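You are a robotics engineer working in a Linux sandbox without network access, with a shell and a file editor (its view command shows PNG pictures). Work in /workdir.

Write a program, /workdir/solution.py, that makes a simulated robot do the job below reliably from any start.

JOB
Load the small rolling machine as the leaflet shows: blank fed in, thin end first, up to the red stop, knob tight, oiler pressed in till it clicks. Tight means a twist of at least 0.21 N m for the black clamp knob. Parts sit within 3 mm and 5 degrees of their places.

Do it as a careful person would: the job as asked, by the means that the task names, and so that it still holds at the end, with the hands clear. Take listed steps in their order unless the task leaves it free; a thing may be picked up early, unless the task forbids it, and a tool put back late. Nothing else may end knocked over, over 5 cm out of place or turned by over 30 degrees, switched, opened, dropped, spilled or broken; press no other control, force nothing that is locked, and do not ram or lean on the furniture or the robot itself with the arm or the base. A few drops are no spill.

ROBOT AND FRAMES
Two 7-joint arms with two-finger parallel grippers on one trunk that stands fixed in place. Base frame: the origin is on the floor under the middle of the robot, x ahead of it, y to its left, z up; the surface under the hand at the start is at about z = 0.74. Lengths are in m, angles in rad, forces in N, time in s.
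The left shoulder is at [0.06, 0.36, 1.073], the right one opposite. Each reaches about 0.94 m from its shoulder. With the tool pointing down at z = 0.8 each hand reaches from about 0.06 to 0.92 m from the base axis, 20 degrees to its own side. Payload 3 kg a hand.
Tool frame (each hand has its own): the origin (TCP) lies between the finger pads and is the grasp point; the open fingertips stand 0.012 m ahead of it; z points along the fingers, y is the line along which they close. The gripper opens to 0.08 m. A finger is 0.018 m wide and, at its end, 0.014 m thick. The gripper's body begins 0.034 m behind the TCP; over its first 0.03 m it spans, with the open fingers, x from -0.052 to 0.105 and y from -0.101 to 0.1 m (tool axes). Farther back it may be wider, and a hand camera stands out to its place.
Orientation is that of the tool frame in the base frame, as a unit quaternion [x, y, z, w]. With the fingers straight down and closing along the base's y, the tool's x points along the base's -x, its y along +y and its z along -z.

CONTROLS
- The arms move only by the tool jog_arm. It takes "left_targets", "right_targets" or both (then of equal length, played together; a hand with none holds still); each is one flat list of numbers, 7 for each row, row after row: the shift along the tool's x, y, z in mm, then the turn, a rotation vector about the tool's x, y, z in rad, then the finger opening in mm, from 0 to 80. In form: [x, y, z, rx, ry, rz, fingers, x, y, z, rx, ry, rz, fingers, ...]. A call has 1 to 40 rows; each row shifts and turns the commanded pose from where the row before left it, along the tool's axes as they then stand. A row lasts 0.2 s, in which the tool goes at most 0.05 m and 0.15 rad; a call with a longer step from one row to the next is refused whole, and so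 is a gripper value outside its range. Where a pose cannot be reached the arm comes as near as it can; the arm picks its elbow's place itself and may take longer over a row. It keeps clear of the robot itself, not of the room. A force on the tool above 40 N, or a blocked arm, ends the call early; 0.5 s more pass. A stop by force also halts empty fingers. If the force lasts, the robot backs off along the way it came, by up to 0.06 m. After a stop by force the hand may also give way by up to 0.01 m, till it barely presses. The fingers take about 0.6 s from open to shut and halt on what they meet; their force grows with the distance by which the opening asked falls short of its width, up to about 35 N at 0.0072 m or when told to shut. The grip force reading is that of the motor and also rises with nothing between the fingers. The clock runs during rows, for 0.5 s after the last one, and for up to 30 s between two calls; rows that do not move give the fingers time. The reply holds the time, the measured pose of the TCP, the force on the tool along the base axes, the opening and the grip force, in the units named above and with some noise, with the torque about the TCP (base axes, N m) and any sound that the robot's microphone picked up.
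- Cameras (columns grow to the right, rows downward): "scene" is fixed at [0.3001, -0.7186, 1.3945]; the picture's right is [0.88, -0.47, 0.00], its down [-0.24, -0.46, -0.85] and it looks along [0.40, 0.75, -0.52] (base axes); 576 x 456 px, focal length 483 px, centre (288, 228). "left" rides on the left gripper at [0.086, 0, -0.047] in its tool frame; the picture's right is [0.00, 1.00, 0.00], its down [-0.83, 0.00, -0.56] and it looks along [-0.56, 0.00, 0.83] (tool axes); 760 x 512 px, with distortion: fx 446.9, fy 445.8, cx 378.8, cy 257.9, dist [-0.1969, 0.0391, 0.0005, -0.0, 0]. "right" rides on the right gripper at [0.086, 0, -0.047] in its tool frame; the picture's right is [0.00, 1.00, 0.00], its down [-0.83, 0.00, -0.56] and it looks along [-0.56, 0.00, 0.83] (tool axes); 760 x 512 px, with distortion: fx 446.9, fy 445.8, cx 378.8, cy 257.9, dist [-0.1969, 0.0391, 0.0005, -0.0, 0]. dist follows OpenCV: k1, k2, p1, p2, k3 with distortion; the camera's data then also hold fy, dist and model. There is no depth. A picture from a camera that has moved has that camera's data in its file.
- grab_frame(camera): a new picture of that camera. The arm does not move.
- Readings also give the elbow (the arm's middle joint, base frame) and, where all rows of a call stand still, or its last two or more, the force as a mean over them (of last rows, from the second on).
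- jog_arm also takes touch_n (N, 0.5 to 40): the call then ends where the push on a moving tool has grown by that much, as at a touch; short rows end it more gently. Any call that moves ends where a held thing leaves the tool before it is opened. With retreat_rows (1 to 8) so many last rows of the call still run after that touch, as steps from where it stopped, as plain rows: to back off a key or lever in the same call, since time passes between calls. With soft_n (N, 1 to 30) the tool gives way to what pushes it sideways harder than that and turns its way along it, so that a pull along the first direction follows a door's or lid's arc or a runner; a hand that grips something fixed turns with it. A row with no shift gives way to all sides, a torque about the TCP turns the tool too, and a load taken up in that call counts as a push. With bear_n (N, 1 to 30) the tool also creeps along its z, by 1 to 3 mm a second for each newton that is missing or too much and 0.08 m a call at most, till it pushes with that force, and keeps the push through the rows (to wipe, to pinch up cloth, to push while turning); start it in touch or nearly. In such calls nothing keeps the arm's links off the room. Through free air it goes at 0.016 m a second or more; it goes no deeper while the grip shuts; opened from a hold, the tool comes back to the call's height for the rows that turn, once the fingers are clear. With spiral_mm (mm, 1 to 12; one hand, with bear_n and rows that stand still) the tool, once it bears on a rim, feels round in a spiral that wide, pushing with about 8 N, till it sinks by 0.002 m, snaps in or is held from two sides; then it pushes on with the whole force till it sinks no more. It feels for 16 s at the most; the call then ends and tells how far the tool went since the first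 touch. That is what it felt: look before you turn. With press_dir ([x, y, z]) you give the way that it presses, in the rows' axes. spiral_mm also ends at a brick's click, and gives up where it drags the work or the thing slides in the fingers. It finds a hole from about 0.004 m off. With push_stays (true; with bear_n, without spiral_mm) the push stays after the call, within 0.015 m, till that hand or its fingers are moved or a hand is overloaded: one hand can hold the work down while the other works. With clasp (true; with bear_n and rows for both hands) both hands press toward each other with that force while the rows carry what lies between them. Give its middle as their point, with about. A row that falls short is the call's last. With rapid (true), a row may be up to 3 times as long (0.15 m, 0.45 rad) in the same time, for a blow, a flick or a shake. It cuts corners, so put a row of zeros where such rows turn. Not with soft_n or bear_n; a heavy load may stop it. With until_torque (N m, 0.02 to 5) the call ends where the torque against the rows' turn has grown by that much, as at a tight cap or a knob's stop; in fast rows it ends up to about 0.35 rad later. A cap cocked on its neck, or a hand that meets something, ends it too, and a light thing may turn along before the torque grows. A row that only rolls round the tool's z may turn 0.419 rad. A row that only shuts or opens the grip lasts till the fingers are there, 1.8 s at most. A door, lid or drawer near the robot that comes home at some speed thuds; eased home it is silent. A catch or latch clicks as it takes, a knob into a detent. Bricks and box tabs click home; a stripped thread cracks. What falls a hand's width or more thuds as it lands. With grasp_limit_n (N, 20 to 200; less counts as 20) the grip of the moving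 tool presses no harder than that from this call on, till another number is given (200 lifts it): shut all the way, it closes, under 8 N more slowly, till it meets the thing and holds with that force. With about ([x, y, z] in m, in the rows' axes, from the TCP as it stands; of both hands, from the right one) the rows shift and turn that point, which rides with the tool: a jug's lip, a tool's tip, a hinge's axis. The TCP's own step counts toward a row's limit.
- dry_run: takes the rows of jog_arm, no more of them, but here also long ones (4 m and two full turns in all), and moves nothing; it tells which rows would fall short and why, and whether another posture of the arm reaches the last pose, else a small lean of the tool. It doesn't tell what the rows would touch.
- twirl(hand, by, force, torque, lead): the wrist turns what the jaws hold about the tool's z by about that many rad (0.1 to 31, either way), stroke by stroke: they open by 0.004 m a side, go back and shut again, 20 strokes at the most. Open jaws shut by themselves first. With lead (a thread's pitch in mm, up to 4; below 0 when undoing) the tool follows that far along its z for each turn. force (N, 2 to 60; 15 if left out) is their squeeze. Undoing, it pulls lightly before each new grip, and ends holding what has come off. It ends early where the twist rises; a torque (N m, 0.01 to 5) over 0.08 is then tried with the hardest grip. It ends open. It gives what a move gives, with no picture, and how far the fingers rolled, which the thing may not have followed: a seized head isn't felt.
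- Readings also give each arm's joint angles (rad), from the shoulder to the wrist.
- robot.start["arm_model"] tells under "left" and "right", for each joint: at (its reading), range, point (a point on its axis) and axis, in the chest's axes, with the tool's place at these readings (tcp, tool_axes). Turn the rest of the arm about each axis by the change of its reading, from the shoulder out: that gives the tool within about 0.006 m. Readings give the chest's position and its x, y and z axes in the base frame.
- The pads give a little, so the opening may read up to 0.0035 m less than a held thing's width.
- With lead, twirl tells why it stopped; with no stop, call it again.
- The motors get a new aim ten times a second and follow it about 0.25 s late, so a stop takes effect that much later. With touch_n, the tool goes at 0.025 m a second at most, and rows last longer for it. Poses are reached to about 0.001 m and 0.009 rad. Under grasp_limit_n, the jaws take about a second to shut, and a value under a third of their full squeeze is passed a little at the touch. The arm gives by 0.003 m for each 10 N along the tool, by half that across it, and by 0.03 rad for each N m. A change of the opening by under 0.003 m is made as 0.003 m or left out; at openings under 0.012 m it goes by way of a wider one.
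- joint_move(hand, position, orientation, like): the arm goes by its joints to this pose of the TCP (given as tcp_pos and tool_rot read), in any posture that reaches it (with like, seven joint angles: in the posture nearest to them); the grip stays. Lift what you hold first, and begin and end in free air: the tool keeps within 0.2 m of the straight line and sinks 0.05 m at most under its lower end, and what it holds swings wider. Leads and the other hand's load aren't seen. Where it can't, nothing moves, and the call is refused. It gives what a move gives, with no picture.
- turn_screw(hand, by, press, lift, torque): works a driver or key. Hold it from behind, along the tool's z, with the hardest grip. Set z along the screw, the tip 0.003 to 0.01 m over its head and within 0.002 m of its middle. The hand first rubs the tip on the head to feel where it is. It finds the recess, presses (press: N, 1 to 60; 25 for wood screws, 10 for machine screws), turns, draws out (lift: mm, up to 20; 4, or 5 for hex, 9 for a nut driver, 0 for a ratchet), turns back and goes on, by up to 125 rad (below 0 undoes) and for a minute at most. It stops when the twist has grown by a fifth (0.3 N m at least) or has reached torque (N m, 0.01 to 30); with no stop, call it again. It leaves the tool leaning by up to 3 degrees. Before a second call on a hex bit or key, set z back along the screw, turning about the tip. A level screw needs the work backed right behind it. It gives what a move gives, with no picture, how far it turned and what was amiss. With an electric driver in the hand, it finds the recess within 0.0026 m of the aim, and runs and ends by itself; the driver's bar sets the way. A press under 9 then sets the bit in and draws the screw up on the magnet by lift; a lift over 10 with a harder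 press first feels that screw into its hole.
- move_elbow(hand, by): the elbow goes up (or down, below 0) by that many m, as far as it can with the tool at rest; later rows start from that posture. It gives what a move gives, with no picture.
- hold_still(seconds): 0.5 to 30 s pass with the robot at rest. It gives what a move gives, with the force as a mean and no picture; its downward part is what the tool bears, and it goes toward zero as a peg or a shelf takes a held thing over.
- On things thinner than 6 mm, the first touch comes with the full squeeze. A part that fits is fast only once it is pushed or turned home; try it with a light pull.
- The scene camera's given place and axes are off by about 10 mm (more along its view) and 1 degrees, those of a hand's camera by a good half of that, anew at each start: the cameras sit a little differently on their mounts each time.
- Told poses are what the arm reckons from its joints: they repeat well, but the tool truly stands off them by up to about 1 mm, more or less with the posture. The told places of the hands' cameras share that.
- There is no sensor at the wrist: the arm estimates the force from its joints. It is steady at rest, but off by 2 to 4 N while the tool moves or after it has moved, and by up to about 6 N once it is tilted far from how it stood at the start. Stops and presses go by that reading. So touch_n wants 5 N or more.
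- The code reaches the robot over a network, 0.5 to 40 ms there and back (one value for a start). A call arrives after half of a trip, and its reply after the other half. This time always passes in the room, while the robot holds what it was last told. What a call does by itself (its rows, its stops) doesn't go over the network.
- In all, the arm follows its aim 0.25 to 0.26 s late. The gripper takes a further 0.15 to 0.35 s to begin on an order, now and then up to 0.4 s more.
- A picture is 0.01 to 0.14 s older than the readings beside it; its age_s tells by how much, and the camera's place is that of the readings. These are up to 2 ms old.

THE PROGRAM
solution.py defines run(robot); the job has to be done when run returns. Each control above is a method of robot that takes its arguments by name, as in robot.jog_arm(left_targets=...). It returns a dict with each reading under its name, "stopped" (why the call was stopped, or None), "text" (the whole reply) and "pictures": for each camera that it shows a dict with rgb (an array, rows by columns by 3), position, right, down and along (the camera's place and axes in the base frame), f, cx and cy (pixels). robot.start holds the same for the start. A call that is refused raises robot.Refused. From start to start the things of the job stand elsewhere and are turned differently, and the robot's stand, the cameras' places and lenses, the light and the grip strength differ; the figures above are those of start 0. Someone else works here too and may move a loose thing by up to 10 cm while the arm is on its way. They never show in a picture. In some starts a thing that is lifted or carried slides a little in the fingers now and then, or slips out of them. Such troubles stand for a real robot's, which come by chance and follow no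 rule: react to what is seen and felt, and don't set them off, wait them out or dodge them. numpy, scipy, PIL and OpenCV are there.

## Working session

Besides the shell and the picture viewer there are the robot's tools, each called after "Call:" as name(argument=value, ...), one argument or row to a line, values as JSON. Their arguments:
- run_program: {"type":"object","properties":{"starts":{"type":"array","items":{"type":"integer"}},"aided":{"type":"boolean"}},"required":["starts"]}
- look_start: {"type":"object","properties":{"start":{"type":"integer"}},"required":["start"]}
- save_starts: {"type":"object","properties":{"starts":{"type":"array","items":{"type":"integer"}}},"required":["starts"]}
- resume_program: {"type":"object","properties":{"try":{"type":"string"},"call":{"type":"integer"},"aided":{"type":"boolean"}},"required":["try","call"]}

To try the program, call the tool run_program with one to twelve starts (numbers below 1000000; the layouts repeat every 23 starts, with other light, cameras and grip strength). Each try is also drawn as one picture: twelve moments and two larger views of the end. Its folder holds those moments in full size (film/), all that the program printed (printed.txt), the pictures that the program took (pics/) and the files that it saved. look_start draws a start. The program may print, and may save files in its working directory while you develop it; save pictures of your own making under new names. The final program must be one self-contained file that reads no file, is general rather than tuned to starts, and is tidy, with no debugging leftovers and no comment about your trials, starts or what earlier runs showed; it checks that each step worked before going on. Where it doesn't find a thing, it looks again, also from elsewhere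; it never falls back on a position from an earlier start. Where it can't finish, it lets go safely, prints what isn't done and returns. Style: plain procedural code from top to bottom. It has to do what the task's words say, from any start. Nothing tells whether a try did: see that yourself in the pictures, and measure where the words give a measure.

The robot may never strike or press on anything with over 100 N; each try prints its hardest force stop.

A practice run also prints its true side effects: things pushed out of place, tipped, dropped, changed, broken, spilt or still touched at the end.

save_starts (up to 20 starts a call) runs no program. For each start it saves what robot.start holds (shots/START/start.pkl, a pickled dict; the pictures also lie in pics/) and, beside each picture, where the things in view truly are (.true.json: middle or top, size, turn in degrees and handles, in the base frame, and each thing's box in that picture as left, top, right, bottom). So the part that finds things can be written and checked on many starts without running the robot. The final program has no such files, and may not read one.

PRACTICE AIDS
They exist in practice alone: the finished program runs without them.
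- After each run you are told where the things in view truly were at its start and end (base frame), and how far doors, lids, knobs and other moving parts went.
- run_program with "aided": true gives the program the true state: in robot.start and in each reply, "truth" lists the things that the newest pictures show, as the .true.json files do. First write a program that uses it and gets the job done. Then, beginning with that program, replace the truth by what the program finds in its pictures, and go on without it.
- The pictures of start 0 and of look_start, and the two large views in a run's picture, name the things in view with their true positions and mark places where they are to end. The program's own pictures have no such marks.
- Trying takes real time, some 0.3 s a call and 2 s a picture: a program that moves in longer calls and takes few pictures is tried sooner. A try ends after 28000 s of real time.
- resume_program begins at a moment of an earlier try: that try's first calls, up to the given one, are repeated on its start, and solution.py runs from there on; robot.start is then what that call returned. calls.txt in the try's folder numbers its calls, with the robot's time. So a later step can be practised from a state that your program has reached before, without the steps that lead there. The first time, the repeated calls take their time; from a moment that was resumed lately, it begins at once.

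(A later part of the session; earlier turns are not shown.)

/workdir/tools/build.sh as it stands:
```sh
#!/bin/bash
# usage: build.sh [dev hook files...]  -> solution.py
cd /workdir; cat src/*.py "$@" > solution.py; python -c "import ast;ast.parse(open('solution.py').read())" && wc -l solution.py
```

```bash
cd /workdir && cat src/50_move.py dev/hook_log.py dev/hook_r.py dev/hook_t.py
```

```text
# ---------------------------------------------------------------- moving and looking

LINK = {}                             # the robot and its newest readings
JAWS = {"left": 80.0, "right": 80.0}  # the opening last asked of each hand
AIM = {}                              # the pose last asked of each hand
HEARD = []                            # what the microphone has picked up
OTHER = {"left": "right", "right": "left"}


class Trouble(Exception):
    """A step did not go as it should."""


class OutOfReach(Trouble):
    """An arm came to one of its limits."""


def order(control, **arguments):
    try:
        LINK["reply"] = getattr(LINK["robot"], control)(**arguments)
    except LINK["robot"].Refused as refusal:
        raise Trouble(f"{control} was refused: {refusal}")
    HEARD.append(str(LINK["reply"].get("heard", "")))
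    return LINK["reply"]


def reading(hand, name):
    return np.array(LINK["reply"][f"{hand}_{name}"], float)


def tool_pose(hand):
    return frame(reading(hand, "tcp_pos") * 1000, Rotation.from_quat(reading(hand, "tool_rot")).as_matrix())


def width(hand):
    return float(reading(hand, "grip_width")) * 1000


def follow(hand, poses, still=0, **options):
    """Leads the tool through the poses, and tells why it was stopped, if it was."""
    path = [AIM[hand]] + list(poses)
    steps = [inv(a) @ b for a, b in zip(path, poses)] + [np.eye(4)] * still
    rows = np.array([[*step[:3, 3], *rotvec(step), JAWS[hand]] for step in steps])
    AIM[hand] = path[-1]
    for first in range(0, len(rows), 40):
        reply = order("jog_arm", **{f"{hand}_targets": rows[first:first + 40].ravel().tolist()}, **options)
        if "row's line" in reply["text"]:
            on_line = [pose for a, b in zip(path, poses) for pose in [a] + line(a, b, 0.1, 0.002)]
            AIM[hand] = min(on_line, key=lambda pose, now=tool_pose(hand): np.hypot(*miss(pose, now)))
        elif reply["stopped"] or "out of reach" in reply["text"]:
            AIM[hand] = tool_pose(hand)
        else:
            continue
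        break
    if hand in HELD and (width(hand) < 4 or "left the tool" in reply["text"]):
        name = HELD.pop(hand)[0]
        LAST_SEEN[name] = tool_pose(hand)[:3, 3]
        raise Trouble(f"the {name} has slipped out of the fingers")
    return reply["stopped"]


def set_jaws(hand, opening):
    JAWS[hand] = float(np.clip(opening, 0, 80))
    follow(hand, [], still=2)


def miss(a, b):
    """How far two poses lie apart, in mm and in degrees."""
    return np.linalg.norm(a[:3, 3] - b[:3, 3]), np.degrees(np.linalg.norm(rotvec(inv(a) @ b)))


def move(hand, poses, still=0):
    """A move through free air, which has to arrive."""
    stopped = follow(hand, poses, still)
    distance, angle = miss(tool_pose(hand), poses[-1])
    if stopped:
        raise Trouble(f"the {hand} hand was stopped on its way: {stopped}")
    if distance > 12 or angle > 5:
        raise OutOfReach(f"the {hand} hand cannot get there")
    now, aim = tool_pose(hand), AIM[hand]     # the arm rounds its aim; a larger gap is an error in the note of it
    gap, twist = now[:3, 3] - aim[:3, 3], rotvec(now @ inv(aim))
    AIM[hand] = frame(now[:3, 3] - gap.clip(-0.6, 0.6), rot(-twist.clip(-0.006, 0.006)) @ now[:3, :3])


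def load_points(hand):
    """Points on the fingers and on what they hold, in the tool's frame."""
    points = finger_points(max(width(hand), JAWS[hand]))
    if hand in HELD:
        name, in_hand = HELD[hand]
        points = np.vstack([points, carry(in_hand, skin(model_of(name)["solids"], 8.0))])
    return points


def lift_needed(hand, tools, gap, margin, lowest=0.0):
    """By how much each tool pose must be raised to keep all that goes with it the margin above what is within the gap."""
    points = np.concatenate([body_points(hand, tools), carry_all(tools, load_points(hand))], 1)
    floor = height_at(widened(height_map(surroundings()), gap), points) + margin
    return (np.maximum(floor, SCENE["bench"] + lowest) - points[..., 2]).max(1)


def lift_to_travel(hand, tools):
    return lift_needed(hand, tools, 20, CARRY_GAP) if hand in HELD else lift_needed(hand, tools, 20, 15, TRAVEL_Z)


def route(hand, start, end):
    """The way from one pose to another, which rises and sinks once to clear all that lies between them."""
    across = sweep(hand, start, end)
    for _ in range(3):
        heights = ndimage.maximum_filter1d(across[:, 2, 3] + lift_to_travel(hand, across), 7)
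        if hand in HELD:
            heights[[0, -1]] = np.maximum(heights[[0, -1]], (start[2, 3], end[2, 3]))
        else:
            heights = np.maximum(heights.max(), across[:, 2, 3])
        across[:, 2, 3] = np.minimum(np.maximum.accumulate(heights), np.maximum.accumulate(heights[::-1])[::-1])
        too_far = (posture(hand, across)["stretch"] - UPPER_ARM - FOREARM + 3).clip(0)
        if too_far.max() < 1:
            break
        inward = (SHOULDER[hand] - across[:, :3, 3]) * (1, 1, 0)
        across[:, :3, 3] += inward * (too_far / np.linalg.norm(inward, axis=1))[:, None]
    stations = [start, *across[::3], end]
    return [pose for a, b in zip(stations, stations[1:]) for pose in line(a, b, 48, 0.145)]


def unwind(hand):
    """Brings an arm that has come to a joint's end back to an easy posture, high over the bench."""
    place = np.array([620, SHOULDER[hand][1], SCENE["bench"] + 300])
    follow(hand, route(hand, AIM[hand], frame(place, AIM[hand][:3, :3])))
    if np.linalg.norm(tool_pose(hand)[:3, 3] - place) < 100:
        order("joint_move", hand=hand, position=(place / 1000).tolist(), orientation=[0.0, 1.0, 0.0, 0.0],
              like=[float(angle) for angle in LINK["robot"].start[f"{hand}_joint angles"]])
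        AIM[hand] = tool_pose(hand)


def go(hand, target):
    try:
        move(hand, route(hand, AIM[hand], target), still=1)
    except OutOfReach:
        log("   UNWIND")
        unwind(hand)
        move(hand, route(hand, AIM[hand], target), still=1)


def park(hand):
    parking = shift(SHOULDER[hand][0] + 330, SHOULDER[hand][1] * 1.3, SCENE["bench"] + 330) @ DOWN
    if miss(tool_pose(hand), parking)[0] > 30:
        go(hand, parking)


def travel(hand, target):
    park(OTHER[hand])
    go(hand, target)


def snap(hand):
    picture = LINK["robot"].grab_frame(camera=hand)["pictures"][hand]
    return make_view(hand, picture, tool_pose(hand), width(hand))


CAMERA_IN_TOOL = shift(86, 0, -47) @ turn(EY, -34.2) @ turn(EZ, 90)


def viewpoints(target, azimuths, elevations, distance):
    """Tool poses whose camera looks at the target along each of these azimuths, down by each of these elevations."""
    return np.array([frame(target) @ turn(EZ, a) @ turn(EY, 90 + e) @ turn(EZ, 90) @ shift(0, 0, -distance)
                     @ inv(CAMERA_IN_TOOL) for a, e in zip(azimuths, elevations)])


def look_at(hand, target, azimuth, elevation, distance):
    """A picture of the target, from as near to the wished side as the arm gets."""
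    sideways, up = (g.ravel() for g in np.meshgrid(np.arange(-90, 91, 10), np.arange(-30, 21, 5)))
    tools = viewpoints(target, azimuth + sideways, elevation + up, distance)
    cost = strain(hand, tools) + (sideways / 25) ** 2 + (up / 10) ** 2
    cost[lift_to_travel(hand, tools) > 0] = np.inf
    if np.isinf(cost.min()):
        return []
    JAWS[hand] = 80.0
    travel(hand, tools[cost.argmin()])
    return [snap(hand)]


# For each hand: the point of the machine's frame to look at, the azimuth, the elevation and the distance.
SURVEY = {"right": [((-60, -330, 0), -60, 62, 400), ((-80, -320, 0), 0, 66, 400), ((-40, -220, 0), 75, 55, 390),
                    ((-10, -140, 20), 35, 78, 330), ((0, -100, 40), 5, 42, 300)],
          "left": [((-60, 180, 0), 55, 62, 400), ((-90, 170, 0), 0, 66, 400), ((-60, 110, 0), -75, 58, 400),
                   ((-20, -30, 20), -35, 78, 330), ((0, -60, 40), -5, 42, 300)]}


def survey():
    views = []
    for hand, looks in SURVEY.items():
        for point, *side in looks:
            views += look_at(hand, carry(SCENE["machine"], point), *side)
    return views


def connect(robot):
    """Takes in the robot's stand; gives the pictures of the start."""
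    LINK.update(robot=robot, reply=robot.start)
    chest = frame(np.array(robot.start["chest position"]) * 1000, np.array(robot.start["chest axes"], float).T)
    for hand in JAWS:
        AIM[hand] = tool_pose(hand)
        SHOULDER[hand] = carry(chest, np.array(robot.start["arm_model"][hand]["point"][1]) * 1000)
    return [make_view(hand, robot.start["pictures"][hand], tool_pose(hand), width(hand)) for hand in JAWS]


import pickle as _pk, time as _tm
np.set_printoptions(suppress=True, precision=2, linewidth=200)
_N = [0]
_make_view = make_view
def make_view(hand, picture, tool, opening):
    v = _make_view(hand, picture, tool, opening)
    v["n"] = _N[0]
    pic = dict(picture); pic["rgb"] = cv2.imencode(".png", np.asarray(picture["rgb"]))[1]
    _pk.dump(dict(hand=hand, picture=pic, tool=tool, opening=opening, TOLD=TOLD, MOUNT=MOUNT, SCENE={**SCENE, "ground": None}, PARTS=PARTS, HELD=HELD, BENCH_TINT=BENCH_TINT, JAWS=JAWS, SHOULDER=SHOULDER, LAST_SEEN=LAST_SEEN, AIM=AIM, DONE=DONE, t=LINK["reply"]["t"]), open("v%03d.pkl" % _N[0], "wb"))
    log("   [view %d %s]" % (_N[0], hand))
    _N[0] += 1
    return v


def log(*a):
    with open("log.txt", "a") as f:
        print("%6.1f #%d" % (LINK["reply"]["t"], len(_N) - 1), *a, file=f)


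def p6(P):
    return np.r_[P[:3, 3], np.degrees(rotvec(P))]


_order = order
def order(control, **k):
    r = _order(control, **k)
    _N.append(0)
    extra = [l for l in r["text"].split("\n") if not l.startswith(("t:", "left_", "right_", "chest", "left joints allow", "right joints allow", "stops so far"))]
    if extra: log("      ~", control, " | ".join(extra).replace("the force on the tool changed by as much as was asked; the commanded pose now lies on the row's line, as far along as the tool got", "TOUCH")[:400], [x for x in r if not x.startswith(("left_", "right_", "chest", "left joints", "right joints", "stopped in")) and x not in ("t", "text", "stopped", "pictures", "truth", "stops so far")])
    return r


_snap = snap
def snap(hand):
    r = LINK["robot"].grab_frame(camera=hand)
    _N.append(0)
    v = make_view(hand, r["pictures"][hand], tool_pose(hand), width(hand))
    if "truth" in r:
        T = r["truth"]
        _pk.dump(T, open("t%03d.pkl" % v["n"], "wb"))
    return v


def mark_(what):
    _pk.dump(dict(TOLD=TOLD, MOUNT=MOUNT, SCENE={**SCENE, "ground": None}, PARTS=PARTS, HELD=HELD, BENCH_TINT=BENCH_TINT, JAWS=JAWS, SHOULDER=SHOULDER, LAST_SEEN=LAST_SEEN, AIM=AIM, DONE=DONE), open("s%03d.pkl" % (len(_N) - 1), "wb"))
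    log("=====", what, "call", len(_N) - 1)


def restore(robot, f, call=0):
    d = _pk.load(open(f, "rb"))
    for k in ("TOLD", "MOUNT", "SCENE", "PARTS", "HELD", "BENCH_TINT", "JAWS", "SHOULDER", "AIM", "LAST_SEEN"):
        if k in d:
            globals()[k].clear(); globals()[k].update(d[k])
    DONE[:] = d.get("DONE", [])
    SCENE["ground"] = height_map(surroundings(*PARTS))
    LINK.update(robot=robot, reply=robot.start)
    if not AIM:
        AIM.update({h: tool_pose(h) for h in JAWS})
    if not SHOULDER:
        SHOULDER.update(left=np.array([60, 360, 1073.]), right=np.array([60, -360, 1073.]))
    for h in HELD: JAWS[h] = 0.0
    _N.extend([0] * call)


def glob_(run, f):
    import glob
    return glob.glob("/workdir/runs/%s*/%s" % (run, f))[0]


def run(robot):
    run_, call, *last = open("/workdir/dev/resume.txt").read().split(None, 2)
    restore(robot, glob_(run_, "s%03d.pkl" % int(call)), int(call))
    global mark_
    mark0 = mark_
    def mark_(what):
        mark0(what)
        if last and what == last[0].strip():
            raise KeyboardInterrupt
    try:
        load_machine()
    except KeyboardInterrupt:
        print("reached", last)


_order2 = order
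_TOR = {"rng": None, "left": None, "name": None, "count": {}}
import os as _os
_P, _COUNT, _WHO = open("/workdir/dev/torture.txt").read().split(None, 2)
TRIES = 15 + int(_COUNT) * (int(_COUNT) > 2)
def order(control, **k):
    if _TOR["rng"] is None:
        _TOR["rng"] = np.random.default_rng(int(_tm.time()))
    hands = [h for h in HELD if h + "_targets" in k]
    if not HELD:
        _TOR["name"] = None
    if not hands:
        return _order2(control, **k)
    h = hands[0]; name = HELD[h][0]; rng = _TOR["rng"]
    if _TOR["name"] != name:
        _TOR["name"] = name
        ok = rng.random() < float(_P) and _TOR["count"].get(name, 0) < int(_COUNT) and (kind(name) in _WHO or "all" in _WHO)
        _TOR["left"] = int(rng.integers(5, 26)) if ok else 10 ** 6
    rows = np.reshape(k[h + "_targets"], (-1, 7)).copy()
    if _TOR["left"] >= len(rows):
        _TOR["left"] -= len(rows)
        return _order2(control, **k)
    r0 = _TOR["left"]; _TOR["left"] = 10 ** 6
    _TOR["count"][name] = _TOR["count"].get(name, 0) + 1
    rows = np.vstack([rows[:r0 + 3], np.zeros((3, 7))])[:min(r0 + 3, 40)]
    rows[r0:, 6] = width(h) + 8
    k = dict(k); k[h + "_targets"] = rows.ravel().tolist()
    _order2(control, **k)
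    r = dict(_order2("jog_arm", **{h + "_targets": [0.0] * 7}))
    r["stopped"] = "torture"; r["text"] = "left the tool"
    log("   TORTURE drop", name, p6(inv(SCENE["machine"]) @ held_pose(h))[:3])
    LINK["reply"] = r
    return r
```

```bash
cd /workdir && ls runs/049_start71/s*.pkl runs/049_start72/s*.pkl runs/049_start75/s*.pkl | tr '\n' ' '; echo "049_start71 135 pusher" > dev/resume.txt; tools/build.sh dev/hook_log.py dev/hook_r.py
```

```text
runs/049_start71/s022.pkl runs/049_start71/s047.pkl runs/049_start71/s072.pkl runs/049_start71/s095.pkl runs/049_start71/s125.pkl runs/049_start71/s135.pkl runs/049_start71/s148.pkl runs/049_start71/s150.pkl runs/049_start71/s152.pkl runs/049_start71/s154.pkl runs/049_start71/s156.pkl runs/049_start71/s158.pkl runs/049_start71/s160.pkl runs/049_start71/s162.pkl runs/049_start71/s164.pkl runs/049_start71/s166.pkl runs/049_start71/s168.pkl runs/049_start71/s170.pkl runs/049_start71/s172.pkl runs/049_start71/s174.pkl runs/049_start72/s022.pkl runs/049_start72/s048.pkl runs/049_start72/s073.pkl runs/049_start72/s098.pkl runs/049_start72/s186.pkl runs/049_start72/s194.pkl runs/049_start72/s196.pkl runs/049_start72/s200.pkl runs/049_start72/s210.pkl runs/049_start72/s218.pkl runs/049_start72/s288.pkl runs/049_start72/s294.pkl runs/049_start72/s300.pkl runs/049_start72/s306.pkl runs/049_start72/s320.pkl runs/049_start72/s435.pkl runs/049_start72/s554.pkl runs/049_start72/s673.pkl runs/049_start72/s792.pkl runs/049_start75/s022.pkl runs/049_start75/s048.pkl runs/049_start75/s073.pkl runs/049_start75/s097.pkl runs/049_start75/s134.pkl runs/049_start75/s144.pkl runs/049_start75/s166.pkl runs/049_start75/s177.pkl runs/049_start75/s205.pkl runs/049_start75/s231.pkl runs/049_start75/s295.pkl runs/049_start75/s296.pkl runs/049_start75/s401.pkl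 runs/049_start75/s403.pkl runs/049_start75/s405.pkl runs/049_start75/s407.pkl runs/049_start75/s409.pkl runs/049_start75/s411.pkl runs/049_start75/s413.pkl runs/049_start75/s415.pkl runs/049_start75/s417.pkl runs/049_start75/s419.pkl runs/049_start75/s421.pkl runs/049_start75/s423.pkl runs/049_start75/s425.pkl runs/049_start75/s427.pkl 2523 solution.py
```

Call:
resume_program(
  try="049_start71",
  call=135,
)

```text
start 71: the program ran to its end; ended at 298 s after 35 calls; force stops 0; side effects: none; picture: runs/050_start71/film.png
truly, at the start (base frame, m): green vee rest middle [0.61, 0.148, 0.769], turned -47.0 degrees; green vee rest middle [0.642, 0.072, 0.769], turned 26.0 degrees; red depth stop middle [0.622, 0.384, 0.796], turned -76.0 degrees; bronze guide bush middle [0.582, 0.234, 0.756], turned -100.0 degrees; short steel blank middle [0.685, -0.02, 0.766], turned -90.0 degrees; blue pusher block middle [0.597, -0.025, 0.774], turned 55.0 degrees; clear die guard middle [0.834, -0.305, 0.803], turned -6.0 degrees; black clamp knob middle [0.547, 0.102, 0.752], turned -96.0 degrees; brass drip oiler middle [0.556, 0.311, 0.752], turned -109.0 degrees
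truly, at the end (base frame, m): green vee rest middle [0.785, 0.098, 0.785], turned -90.0 degrees; green vee rest middle [0.785, 0.002, 0.785], turned 90.0 degrees; red depth stop middle [0.785, 0.289, 0.812], turned 0.0 degrees; bronze guide bush middle [0.785, 0.187, 0.81], turned -90.0 degrees; short steel blank middle [0.785, 0.129, 0.81], turned -90.0 degrees; blue pusher block middle [0.597, -0.025, 0.774], turned 55.0 degrees; clear die guard middle [0.834, -0.305, 0.803], turned -6.0 degrees; black clamp knob middle [0.547, 0.102, 0.752], turned -96.0 degrees; brass drip oiler middle [0.556, 0.311, 0.752], turned -109.0 degrees; leaflet middle [1.051, -0.056, 0.873], turned -102.0 degrees
reached ['pusher\n']
```

```bash
cd /workdir && tools/lg 050_start71 "" 220 | grep -v " push plan" | head -70; echo "049_start71 148 pusher" > dev/resume.txt
```

```text
 234.0 #135 ===== blank call 135
 234.0 #135 plan blank via None blank right direct 8.5 detour inf
 247.6 #138 again blank 0.81 [685.36 -19.21 765.46 0.01 127.28 127.27] [1.23 0.04]
 247.6 #138 review pusher 0.84 [0.9 0.1]
 247.6 #138 review knob 0.47 [0.9 1.6]
 250.2 #140 again blank 0.81 [685.22 -20.21 766.05 0.01 127.28 127.27] [1.16 0.]
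 253.9 #143 down None [-0.55 0.44 -0.52 -0.09 -0.1 -0.2] [-2.7 1.4 -1.]
 255.2 #144 grip 13.799999999999999 14 22.0 [-2.6 1.6 -0.3]
 258.3 #147 in hand blank False 0.05 [-0.18 -0.49 -0.5 0.02 0. 0.01]
 258.3 #147 slid blank 0.05 [-0.18 -0.49 -0.5 0.02 0. 0.01]
 262.7 #149 in hand blank False 0.51 [0.44 -0.57 0.93 -0.22 6.3 -0.13]
 262.7 #149 machine [-0.27 -0.29 0.72] [-0.01 0.01 -0.07]
 262.7 #149 off [26.11 6.2]
 266.6 #153 in hand blank True 0.79 [0.23 -0.13 0.47 -0. -0.01 -0.01]
 266.6 #153 machine [-0.31 -0.1 0.57] [0. 0.02 -0.05]
 266.6 #153 off [1.09 0.11]
 269.1 #154 left at [-0.88 0.43 -0.01 0.09 -0.12 0.01] [-1.5 -0.2 -3.4]
 274.6 #159 watch blank 0.94 [0.25 0.38 -112.54 0.05 0.15 -0.03]
 274.6 #159 ===== finish blank call 159
 279.5 #161 watch blank 0.56 [0.58 0.82 -117.72 0.06 0.23 0.]
 292.9 #165 blank pushed None [0.47 -4.22 0.07] [-2.7 -0.6 1.4]
 294.0 #166 blank home [0.87 1.28 -0.13] [-3.8 -1. 1.]
 298.3 #170 watch blank 0.71 [-0.08 0.08 1.03 -0. -0.1 0.]
 298.3 #170 ===== pusher call 170
```

Call:
resume_program(
  try="049_start71",
  call=148,
)

```text
start 71: the program ran to its end; ended at 433 s after 88 calls; force stops 0; side effects: none; picture: runs/051_start71/film.png
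truly, at the start (base frame, m): green vee rest middle [0.61, 0.148, 0.769], turned -47.0 degrees; green vee rest middle [0.642, 0.072, 0.769], turned 26.0 degrees; red depth stop middle [0.622, 0.384, 0.796], turned -76.0 degrees; bronze guide bush middle [0.582, 0.234, 0.756], turned -100.0 degrees; short steel blank middle [0.685, -0.02, 0.766], turned -90.0 degrees; blue pusher block middle [0.597, -0.025, 0.774], turned 55.0 degrees; clear die guard middle [0.834, -0.305, 0.803], turned -6.0 degrees; black clamp knob middle [0.547, 0.102, 0.752], turned -96.0 degrees; brass drip oiler middle [0.556, 0.311, 0.752], turned -109.0 degrees
truly, at the end (base frame, m): green vee rest middle [0.785, 0.098, 0.785], turned -90.0 degrees; green vee rest middle [0.785, 0.002, 0.785], turned 90.0 degrees; red depth stop middle [0.785, 0.289, 0.812], turned 0.0 degrees; bronze guide bush middle [0.785, 0.187, 0.81], turned -90.0 degrees; short steel blank middle [0.785, 0.129, 0.81], turned -90.0 degrees; blue pusher block middle [0.597, -0.025, 0.774], turned 55.0 degrees; clear die guard middle [0.834, -0.305, 0.803], turned -6.0 degrees; black clamp knob middle [0.547, 0.102, 0.752], turned -96.0 degrees; brass drip oiler middle [0.556, 0.311, 0.752], turned -109.0 degrees; leaflet middle [1.051, -0.056, 0.873], turned -102.0 degrees
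blank: the blank lies otherwise than it seemed
blank: the blank has slid too far in the fingers
reached ['pusher\n']
```

```bash
cd /workdir && tools/lg 051_start71 "" 220 | grep -v " push plan" | head -90; echo "049_start72 98 blank" > dev/resume.txt
```

```text
 262.6 #148 ===== blank call 148
 264.6 #150 in hand blank False 0.92 [0.01 -0.05 0.04 0.02 0.04 0.04]
 264.6 #150 put back 0 10
 298.6 #166 review guard 0.58 [0.3 0.1]
 298.6 #166 find blank 0.77 672 [658.26 -259. 748.36 80.92 46.76 46.75]
 298.6 #166 plan blank via None blank right direct 6.4 detour inf
 325.1 #168 again blank 0.70 [657.93 -258.16 748.45 80.92 46.77 46.77] [0.91 0.02]
 327.7 #170 again blank 0.76 [656.11 -257.28 754.07 82.39 47.8 46.1] [5.98 1.78]
 327.7 #170 TROUBLE the blank lies otherwise than it seemed
 327.7 #170 ===== blank call 170
 329.9 #171 plan blank via None blank right direct 6.1 detour inf
 336.3 #173 again blank 0.78 [656.11 -257.49 754.12 82.43 47.71 46.01] [0.22 0.11]
 338.8 #175 again blank 0.70 [655.82 -257.21 754.26 82.42 47.72 46.03] [0.43 0.02]
 342.4 #178 down None [-0.48 -0.2 0.04 0.06 0.01 0.08] [-1.2 0.4 -1.3]
 343.8 #179 grip 13.5 14 21.7 [-1.5 0.4 -1.3]
 347.2 #182 in hand blank False 0.14 [0.04 0.32 0.17 -0.01 0. -0.03]
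 347.2 #182 slid blank 0.59 [6.11 0.02 5.11 -0.09 9.04 0.03]
 354.4 #184 in hand blank True 0.51 [0.24 -0.46 0.69 0.03 0.01 0.02]
 354.4 #184 machine [-0.27 -0.35 0.63] [-0.01 0.01 -0.01]
 354.4 #184 off [26.98 0.32]
 358.0 #188 in hand blank True 0.92 [2.2 0.31 -2.32 0.08 1.84 0.06]
 358.0 #188 machine [-0.23 -0.34 0.67] [-0.01 0.01 -0.06]
 358.0 #188 off [3.54 2.18]
 358.0 #188 TROUBLE the blank has slid too far in the fingers
 358.0 #188 ===== blank call 188
 360.6 #190 in hand blank True 0.74 [-0.04 -0.08 -0.14 0.03 0.02 0.07]
 360.6 #190 put back 0 0
 365.8 #192 in hand blank True 0.50 [-0.1 -0.06 -0.27 0.04 0.02 0.09]
 365.8 #192 machine [-0.25 0.58 0.33] [-0.03 0. -0.08]
 365.8 #192 off [24.4 0.5]
 369.2 #196 in hand blank True 0.86 [0.12 0.1 0.26 -0.3 1.03 -0.07]
 369.2 #196 machine [-0.65 1.35 -0.17] [-0.02 0.01 -0.1]
 369.2 #196 off [0.62 1.41]
 377.6 #202 again blank 0.40 [651.08 -253.01 748.13 -46.66 -81.14 -46.73] [9.07 0.38]
 377.6 #202 plan blank via None blank right direct 6.3 detour inf
 383.8 #204 again blank 0.63 [649.33 -250.46 748.04 -46.92 -81.03 -46.99] [3.1 0.34]
 386.4 #206 again blank 0.57 [649.13 -250.24 747.94 -46.87 -81.05 -46.94] [0.31 0.06]
 390.1 #209 down None [-0.81 -0.09 0.26 0.06 -0.12 0.17] [-2.9 1.2 1.1]
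 391.6 #210 grip 13.5 14 21.8 [-4.2 1.1 2.2]
 394.5 #213 in hand blank False 0.66 [0.23 0.05 1.3 -0.02 -0.01 -0.07]
 398.3 #215 in hand blank True 0.83 [-0.06 -0.02 -0.34 0.01 0.01 0.03]
 398.3 #215 machine [-0.54 -0.26 0.89] [0. 0. -0.05]
 398.3 #215 off [28.89 0.3]
 401.7 #219 in hand blank True 0.85 [-0.04 -0.09 -0.23 0.01 -0. 0.04]
 401.7 #219 machine [-0.45 -0.24 0.77] [0.02 0.02 -0.03]
 401.7 #219 off [0.86 0.33]
 404.4 #220 left at [-0.01 0.87 -0.18 -0.25 0.21 -0.] [-1. 0.7 -5.7]
 409.8 #225 watch blank 0.88 [0.58 0.18 -124.52 0.25 -0.03 -0.02]
 409.8 #225 ===== finish blank call 225
 414.4 #227 watch blank 0.71 [0.38 0.29 -119.63 0.24 -0.28 0.]
 427.9 #231 blank pushed None [1.02 -2.86 0.03] [-3. -1.2 0.]
 429.1 #232 blank home [0.82 1.64 -0.17] [-2.1 -0.5 -0.2]
 433.4 #236 watch blank 0.72 [-0.09 -0.35 1.32 -0.01 -0.1 0.]
 433.4 #236 ===== pusher call 236
```

Call:
resume_program(
  try="049_start72",
  call=98,
)

```text
start 72: the program ran to its end; ended at 233 s after 36 calls; force stops 0; side effects: none; picture: runs/052_start72/film.png
truly, at the start (base frame, m): green vee rest middle [0.727, -0.443, 0.769], turned 23.0 degrees; green vee rest middle [0.884, -0.43, 0.769], turned 110.0 degrees; red depth stop middle [0.753, 0.047, 0.796], turned -83.0 degrees; bronze guide bush middle [0.611, -0.222, 0.756], turned -125.0 degrees; short steel blank middle [0.685, -0.42, 0.766], turned -90.0 degrees; blue pusher block middle [0.614, -0.383, 0.774], turned -176.0 degrees; clear die guard middle [0.804, -0.564, 0.803], turned -99.0 degrees; black clamp knob middle [0.663, -0.614, 0.752], turned -145.0 degrees; brass drip oiler middle [0.541, -0.233, 0.752], turned 0.0 degrees
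truly, at the end (base frame, m): green vee rest middle [0.785, -0.301, 0.785], turned 90.0 degrees; green vee rest middle [0.786, -0.398, 0.785], turned 90.0 degrees; red depth stop middle [0.785, -0.112, 0.812], turned -89.0 degrees; bronze guide bush middle [0.785, -0.213, 0.81], turned -90.0 degrees; short steel blank middle [0.685, -0.42, 0.766], turned -90.0 degrees; blue pusher block middle [0.614, -0.383, 0.774], turned -176.0 degrees; clear die guard middle [0.804, -0.564, 0.803], turned -99.0 degrees; black clamp knob middle [0.663, -0.614, 0.752], turned -145.0 degrees; brass drip oiler middle [0.541, -0.233, 0.752], turned 0.0 degrees; leaflet middle [1.028, -0.47, 0.873], turned -91.0 degrees
reached ['blank\n']
```

```bash
cd /workdir && cat src/60_find.py; echo "049_start72 196 blank" > dev/resume.txt
```

```text
# ---------------------------------------------------------------- finding the parts

VOXEL = 3.0
ROUGH = [(3, 8), (3, 4), (3, 0), (2, 0)]
PAINTED = {k: skin([MODELS[k]["solids"][i] for i in solids], 7.0) for k, (_, solids) in PAINT.items()}
BODY_MIDDLE = {"pusher": (0, 0, 34), "oiler": (0, 0, 30)}
SKINS = {k: skin(model["solids"], 5.0) for k, model in MODELS.items()}


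def stance(part_kind, axis, degrees):
    """The part as it lies on a level top, with its middle over the origin."""
    pose = turn(axis, degrees)
    middle = carry(pose, MODELS[part_kind]["middle"])
    return shift(-middle[0], -middle[1], -carry(pose, MODELS[part_kind]["corners"])[:, 2].min()) @ pose


def middle_of(name, pose=None):
    return carry(PARTS[name] if pose is None else pose, model_of(name)["middle"])


def blind_spots(view, colour):
    """The pixels in which the machine or the leaflet may pass for a part of that colour."""
    if "fixed" not in view:
        view["fixed"] = outline_mask(view, surroundings(*PARTS), 2)
    return view["fixed"] & (colour in ("black", "grey"))


def colour_share(views, colour, points, blinds):
    votes = [colour_votes(view, colour, points, blind) for view, blind in zip(views, blinds)]
    return np.sum([v[0] for v in votes], 0) / (np.sum([v[1] for v in votes], 0) + 0.3)


def in_sight(view, points, others):
    """Which of these points none of the other things hides."""
    seen = np.ones(len(points), bool)
    for model, pose in others:
        seen[seen] = ~hidden_by(model, pose, points[seen], camera(view)[:3, 3])
    return seen


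def colour_match(part_kind, pose, views, others):
    """How much of the part's unhidden outline its colour fills, less what spills over it: 0 to 1."""
    colour, painted = PAINT[part_kind]
    solids = [MODELS[part_kind]["solids"][i] for i in painted]
    filled, total = 0, 1
    for view in views:
        outlines = [project(view, carry(pose, part["corners"]))[0].round().astype(np.int32) for part in solids
                    if carry(inv(camera(view)) @ pose, part["corners"])[:, 2].min() > 10]
        if not outlines:
            continue
        low = (np.vstack(outlines).min(0) - 14).clip(0)
        crop = np.s_[low[1]:max(np.vstack(outlines)[:, 1].max() + 14, 0), low[0]:max(np.vstack(outlines)[:, 0].max() + 14, 0)]
        shown, free = colours(view)[colour][crop], view["free"][crop]
        if shown.size:
            inside = np.zeros(shown.shape, np.uint8)
            for outline in outlines:
                cv2.fillConvexPoly(inside, cv2.convexHull(outline - low.astype(np.int32)), 1)
            around = (widened(inside, 12) > widened(inside, 2)) & ~blind_spots(view, colour)[crop]
            area = (free & (inside > 0)).sum() * in_sight(view, carry(pose, PAINTED[part_kind][::2]), others).mean()
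            filled += min((shown & free & (inside > 0)).sum(), area)
            total += area + (shown & free & around).sum()
    return filled / total


def judge(part_kind, pose, views, others):
    """A fit with its merit (0 to 1) and its weight of evidence, by the part's edges and its colour."""
    support, count = edge_support(MODELS[part_kind], pose, views, others)
    sunk = carry(pose, MODELS[part_kind]["corners"])[:, 2].min() < SCENE["bench"] - 4
    match = 0.0 if sunk else colour_match(part_kind, pose, views, others)
    usual = abs(angle_between(pose[:3, 2], EZ) - STANCES[part_kind][0][1]) < 20
    return {"pose": pose, "merit": support * min(1.0, match / 0.5) * min(1.0, count / 40),
            "evidence": (support - 0.2) * count * match * (1.0 if usual else 0.85)}


def fit_lying(part_kind, pose, views, others, leaning=False):
    """Fits a part that lies still. Unless it may lean, its height and tilt are kept."""
    tilt = (6.0 if leaning else 0.05) / MODELS[part_kind]["radius"]
    spread = [6, 6, 4 if leaning else 0.4, tilt, tilt, 0.2]
    return judge(part_kind, refine(MODELS[part_kind], pose, views, others, spread, ROUGH), views, others)


def best_fit(part_kind, guesses, views, others):
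    """The best of the fits from these guesses; a leaning one counts only where it is clearly better."""
    views = [v for v in views if project(v, carry(guesses[0], SKINS[part_kind]))[1].any()]
    if not views:
        return {"pose": guesses[0], "merit": 0.0, "evidence": 0.0}
    level = max((fit_lying(part_kind, guess, views, others) for guess in guesses), key=lambda fit: fit["evidence"])
    leaning = fit_lying(part_kind, level["pose"], views, others, True)
    better = leaning["merit"] > level["merit"] + (0.06 if len(views) > 1 else 0.15)
    differs = max(angle_between(leaning["pose"][2, :3], level["pose"][2, :3]), abs(leaning["pose"][2, 3] - level["pose"][2, 3])) > 3
    return leaning if better and differs else level


def look_alikes(part_kind, pose):
    """The pose, and those that are easily taken for it: turned about the vertical, or end for end."""
    centre = frame(carry(pose, BODY_MIDDLE.get(part_kind, MODELS[part_kind]["middle"])))
    angles = (0, 30, 60) if part_kind == "stop" else (0, 20, 40) if part_kind == "knob" else (0, 180)
    return [centre @ turn(EZ, angle) @ inv(centre) @ pose for angle in angles]


def guesses_at(part_kind, spot, views, blinds, ground):
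    """The poses near this spot that lay most of the part within its colour, for each way it can lie."""
    half = int((MODELS[part_kind]["radius"] + 24) / VOXEL)
    corner = np.array([*(spot - half * VOXEL), SCENE["bench"]])
    size = np.array([2 * half + 1, 2 * half + 1, int((2 * MODELS[part_kind]["radius"] + 30) / VOXEL)]).clip(max=(99, 99, 54))
    share = colour_share(views, PAINT[part_kind][0], np.moveaxis(np.indices(size), 0, -1) * VOXEL + corner, blinds)
    share = ndimage.gaussian_filter(share, 0.7)
    span = 45 if part_kind == "stop" else 18
    offsets = np.mgrid[-span:span + 1:3, -span:span + 1:3, :1].reshape(3, -1).T + (*spot, SCENE["bench"])
    guesses = []
    for number, lie in enumerate(STANCES[part_kind]):
        period = 360 // SECTORS[part_kind] if lie[1] % 180 == 0 else 360
        tries = []
        for yaw in range(0, period, 4 if part_kind == "guard" else 10):
            pose = turn(EZ, yaw) @ stance(part_kind, *lie)
            lowest = carry(pose, SKINS[part_kind])
            lowest = lowest[lowest[:, 2] < 12][::3] + offsets[:, None]
            places = offsets + np.outer((height_at(ground, lowest) - lowest[..., 2]).max(1).clip(0), EZ)
            cells = np.round((carry(pose, PAINTED[part_kind][::2]) + places[:, None] - corner) / VOXEL).astype(int).clip(0, size - 1)
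            gain = share[cells[..., 0], cells[..., 1], cells[..., 2]].mean(1)
            tries.append((gain.max(), shift(*places[gain.argmax()]) @ pose))
        gains = np.array([t[0] for t in tries])
        peaks = [t for t, top in zip(tries, ndimage.maximum_filter1d(gains, 5, mode="wrap")) if t[0] >= top]
        guesses += sorted(peaks, key=lambda t: -t[0])[:2] + ([] if number or part_kind == "guard" else tries[::2])
    best = max(gain for gain, _ in guesses)
    return [pose for gain, pose in guesses if gain > max(0.75 * best, 0.15)]


def over_bench(points):
    cells = np.round((points[..., :2] - PLAN[0, 0]) / CELL).astype(int).clip(0, np.array(PLAN.shape[:2]) - 1)
    return SCENE["top"][cells[..., 0], cells[..., 1]]


def colour_hull(part_kind, views, others, corner, size, step):
    """On a grid of points, the share of the pictures that show the part's colour, of those that can see the point."""
    colour = PAINT[part_kind][0]
    points = np.moveaxis(np.indices(size), 0, -1) * step + corner
    votes = [colour_votes(view, colour, points, blind_spots(view, colour)) for view in views]
    highest = height_at(widened(height_map(others), 20), points) + 2 * MODELS[part_kind]["radius"]
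    some = (np.sum([shown for shown, _ in votes], 0) >= 2) & over_bench(points) & (points[..., 2] < highest)
    able = np.array([counts[some] & in_sight(view, points[some], others) for view, (_, counts) in zip(views, votes)])
    agree = (able & np.array([shown[some] for shown, _ in votes])).sum(0)
    share = np.zeros(size, np.float32)
    share[some] = np.where(agree >= 2, agree / (able.sum(0) + 0.2), 0)
    return share


def lumps(share, count):
    """The grid cells of the largest lumps in a colour hull."""
    labels = ndimage.label(ndimage.binary_dilation(share > 0.75, iterations=2))[0] * (share > 0.75)
    sizes = np.bincount(labels.ravel())[1:]
    return [np.argwhere(labels == 1 + k) for k in np.argsort(-sizes)[:count] if sizes[k] > max(5, 0.15 * sizes.max())]


def tumbled_guesses(part_kind, views, share, corner, cells):
    """Poses of any tilt in which a part lies within a lump of its colour and spans it in each picture."""
    painted = PAINTED[part_kind][::len(PAINTED[part_kind]) // 120 + 1]
    lump, centre = cells * VOXEL + corner, painted.mean(0)
    compass = ring(np.zeros(3), EZ, 1.0, 12)[:, :2].T
    spans = [(project(view, lump)[0] @ compass).max(0) for view in views]
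    random = np.random.default_rng(0)

    def fill(axes, places):
        points = (painted - centre) @ axes.transpose(0, 2, 1) + places[:, None]
        within = ndimage.map_coordinates(share, np.moveaxis((points - corner) / VOXEL, -1, 0), order=1).mean(1)
        short = [(span - (project(view, points)[0] @ compass).max(1)).clip(0).mean(1) for view, span in zip(views, spans)]
        return within - np.mean(short, 0) / 15

    axes, places = Rotation.random(400, random).as_matrix(), np.tile(lump.mean(0), (400, 1))
    score = fill(axes, places)
    for size in np.geomspace(10, 1, 70):
        new_axes = Rotation.from_rotvec(random.normal(0, size / MODELS[part_kind]["radius"], places.shape)).as_matrix() @ axes
        new_places = places + random.normal(0, size / 2, places.shape)
        new_score = fill(new_axes, new_places)
        better = new_score > score
        axes[better], places[better], score[better] = new_axes[better], new_places[better], new_score[better]
        kept = np.argsort(-score)[:int(len(score) * 0.985)]
        axes, places, score = axes[kept], places[kept], score[kept]
    guesses = []
    for pose in (frame(place, turned_axes) @ frame(-centre) for place, turned_axes in zip(places, axes)):
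        if all(max(apart(part_kind, pose, other)) > 10 for other in guesses):
            guesses.append(pose)
    return guesses[:24]


def search_tumbled(part_kind, views, others, near):
    """Fits of a part that may have fallen near this spot and come to rest in any way."""
    corner = np.array([*(near[:2] - 70 * VOXEL), SCENE["bench"]])
    share = colour_hull(part_kind, views, others, corner, (141, 141, 56), VOXEL)
    smooth, found = ndimage.gaussian_filter(share, 0.6), []
    for cells in lumps(share, 2):
        fits = [fit_lying(part_kind, guess, views, others, True) for guess in tumbled_guesses(part_kind, views, smooth, corner, cells)]
        fits = [fit_lying(part_kind, fit["pose"], views, others, True) for fit in sorted(fits, key=lambda f: -f["evidence"])[:8]]
        found.append(max(fits, key=lambda fit: fit["evidence"]))
    return found


def blank_guesses(views):
    """The blank shows as a long bright strip with nothing bright beside it, at whatever height it lies."""
    found = []
    for z in (7, 26, RAIL_Z + 7, AXIS_Z):
        grey = plan_view(views, "grey", SCENE["bench"] + z)
        strip = [(grey, (-150, 150, -4, 4), 1.0), (grey, (-150, 150, 12, 20), -0.6), (grey, (-150, 150, -20, -12), -0.6)]
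        pose = best_overlay(strip, range(0, 180, 4), SCENE["bench"] + z)[1]
        yaw = np.degrees(np.arctan2(pose[1, 0], pose[0, 0]))
        found.append(best_overlay(strip, yaw + np.arange(-3, 4), SCENE["bench"] + z))
    return [pose @ turn(EZ, flip) @ turn(EZ, 90) @ turn(EX, 90) @ shift(0, 0, along)
            for _, pose in sorted(found, key=lambda f: -f[0])[:3] for flip in (0, 180) for along in (-10, 0, 10)]


def search(part_kind, views, others, near=None):
    """Where the pictures show a part of this kind: a list of fits, the best first."""
    colour = PAINT[part_kind][0]
    if part_kind == "blank":
        groups = [blank_guesses(views)]
    else:
        blinds = [blind_spots(view, colour) for view in views]
        ground = cv2.erode(SCENE["ground"], np.ones((7, 7)))
        heights = (118, 28) if part_kind == "guard" else (14, 38) if part_kind in ("rest", "pusher", "stop") else (15,)
        floor = height_at(ground, PLAN).clip(max=SCENE["bench"] + (0 if part_kind == "guard" else PLATE_Z))
        plan = ndimage.gaussian_filter(np.max([plan_view(views, colour, floor + z, blinds) for z in heights], 0), 2.0)
        if near is not None:
            plan[np.linalg.norm(PLAN - near[:2], axis=-1) > 160] = 0
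        peaks = np.nonzero((plan >= ndimage.maximum_filter(plan, 11)) & (plan > max(0.2, 0.45 * plan.max())))
        spots = PLAN[peaks][np.argsort(-plan[peaks])][:6]
        groups = [guesses_at(part_kind, spot, views, blinds, ground) for spot in spots]
    found = [best_fit(part_kind, guesses, views, others) for guesses in groups if guesses]
    found = [best_fit(part_kind, look_alikes(part_kind, fit["pose"]), views, others) for fit in found if fit["merit"] > 0.1]
    if near is not None:
        found += [{**fit, "evidence": 0.9 * fit["evidence"]} for fit in search_tumbled(part_kind, views, others, near)]
    for model, pose in others:
        found = [f for f in found if (depth_in(model, carry(inv(pose) @ f["pose"], PAINTED[part_kind])) > -2).mean() < 0.3]
    return sorted(found, key=lambda fit: -fit["evidence"])


def find_leaflet(views):
    """The leaflet by the edge where the bench's colour gives way to paper, then by its outline."""
    others = [(MACHINE, SCENE["machine"])]
    blinds = [outline_mask(view, others, 2) for view in views]
    bench = plan_view(views, "bench", SCENE["bench"], blinds)
    paper = plan_view(views, "grey", SCENE["bench"], blinds)
    paper[(PLAN[..., 0] < SCENE["machine"][0, 3] + 40)] = 0
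    _, pose = best_overlay([(bench, (-24, -4, -210, 210), 1.0), (bench, (4, 60, -210, 210), -1.0), (paper, (4, 60, -210, 210), 0.5),
                            (bench, (0, 40, 215, 245), 0.3), (bench, (0, 40, -245, -215), 0.3)], range(-30, 31, 3), SCENE["bench"])
    return refine(LEAFLET, pose, views, others, [10, 20, 0.1, 1e-3, 1e-3, 0.05], [(3, 20), (3, 10), (3, 4), (2, 0)])


def find_top(views):
    """Where the bench's top is, short of its edges."""
    patches, count = ndimage.label(ndimage.binary_opening(plan_view(views, "bench", SCENE["bench"]) > 0.45, iterations=2))
    sizes = np.bincount(patches.ravel())[1:]
    cells = np.argwhere(np.isin(patches, 1 + np.nonzero(sizes > 0.2 * sizes.max())[0]))
    top = cv2.fillConvexPoly(np.zeros(PLAN.shape[:2], np.uint8), cv2.convexHull(cells[:, ::-1].astype(np.int32)), 1)
    return ndimage.binary_erosion(top, iterations=4)
```

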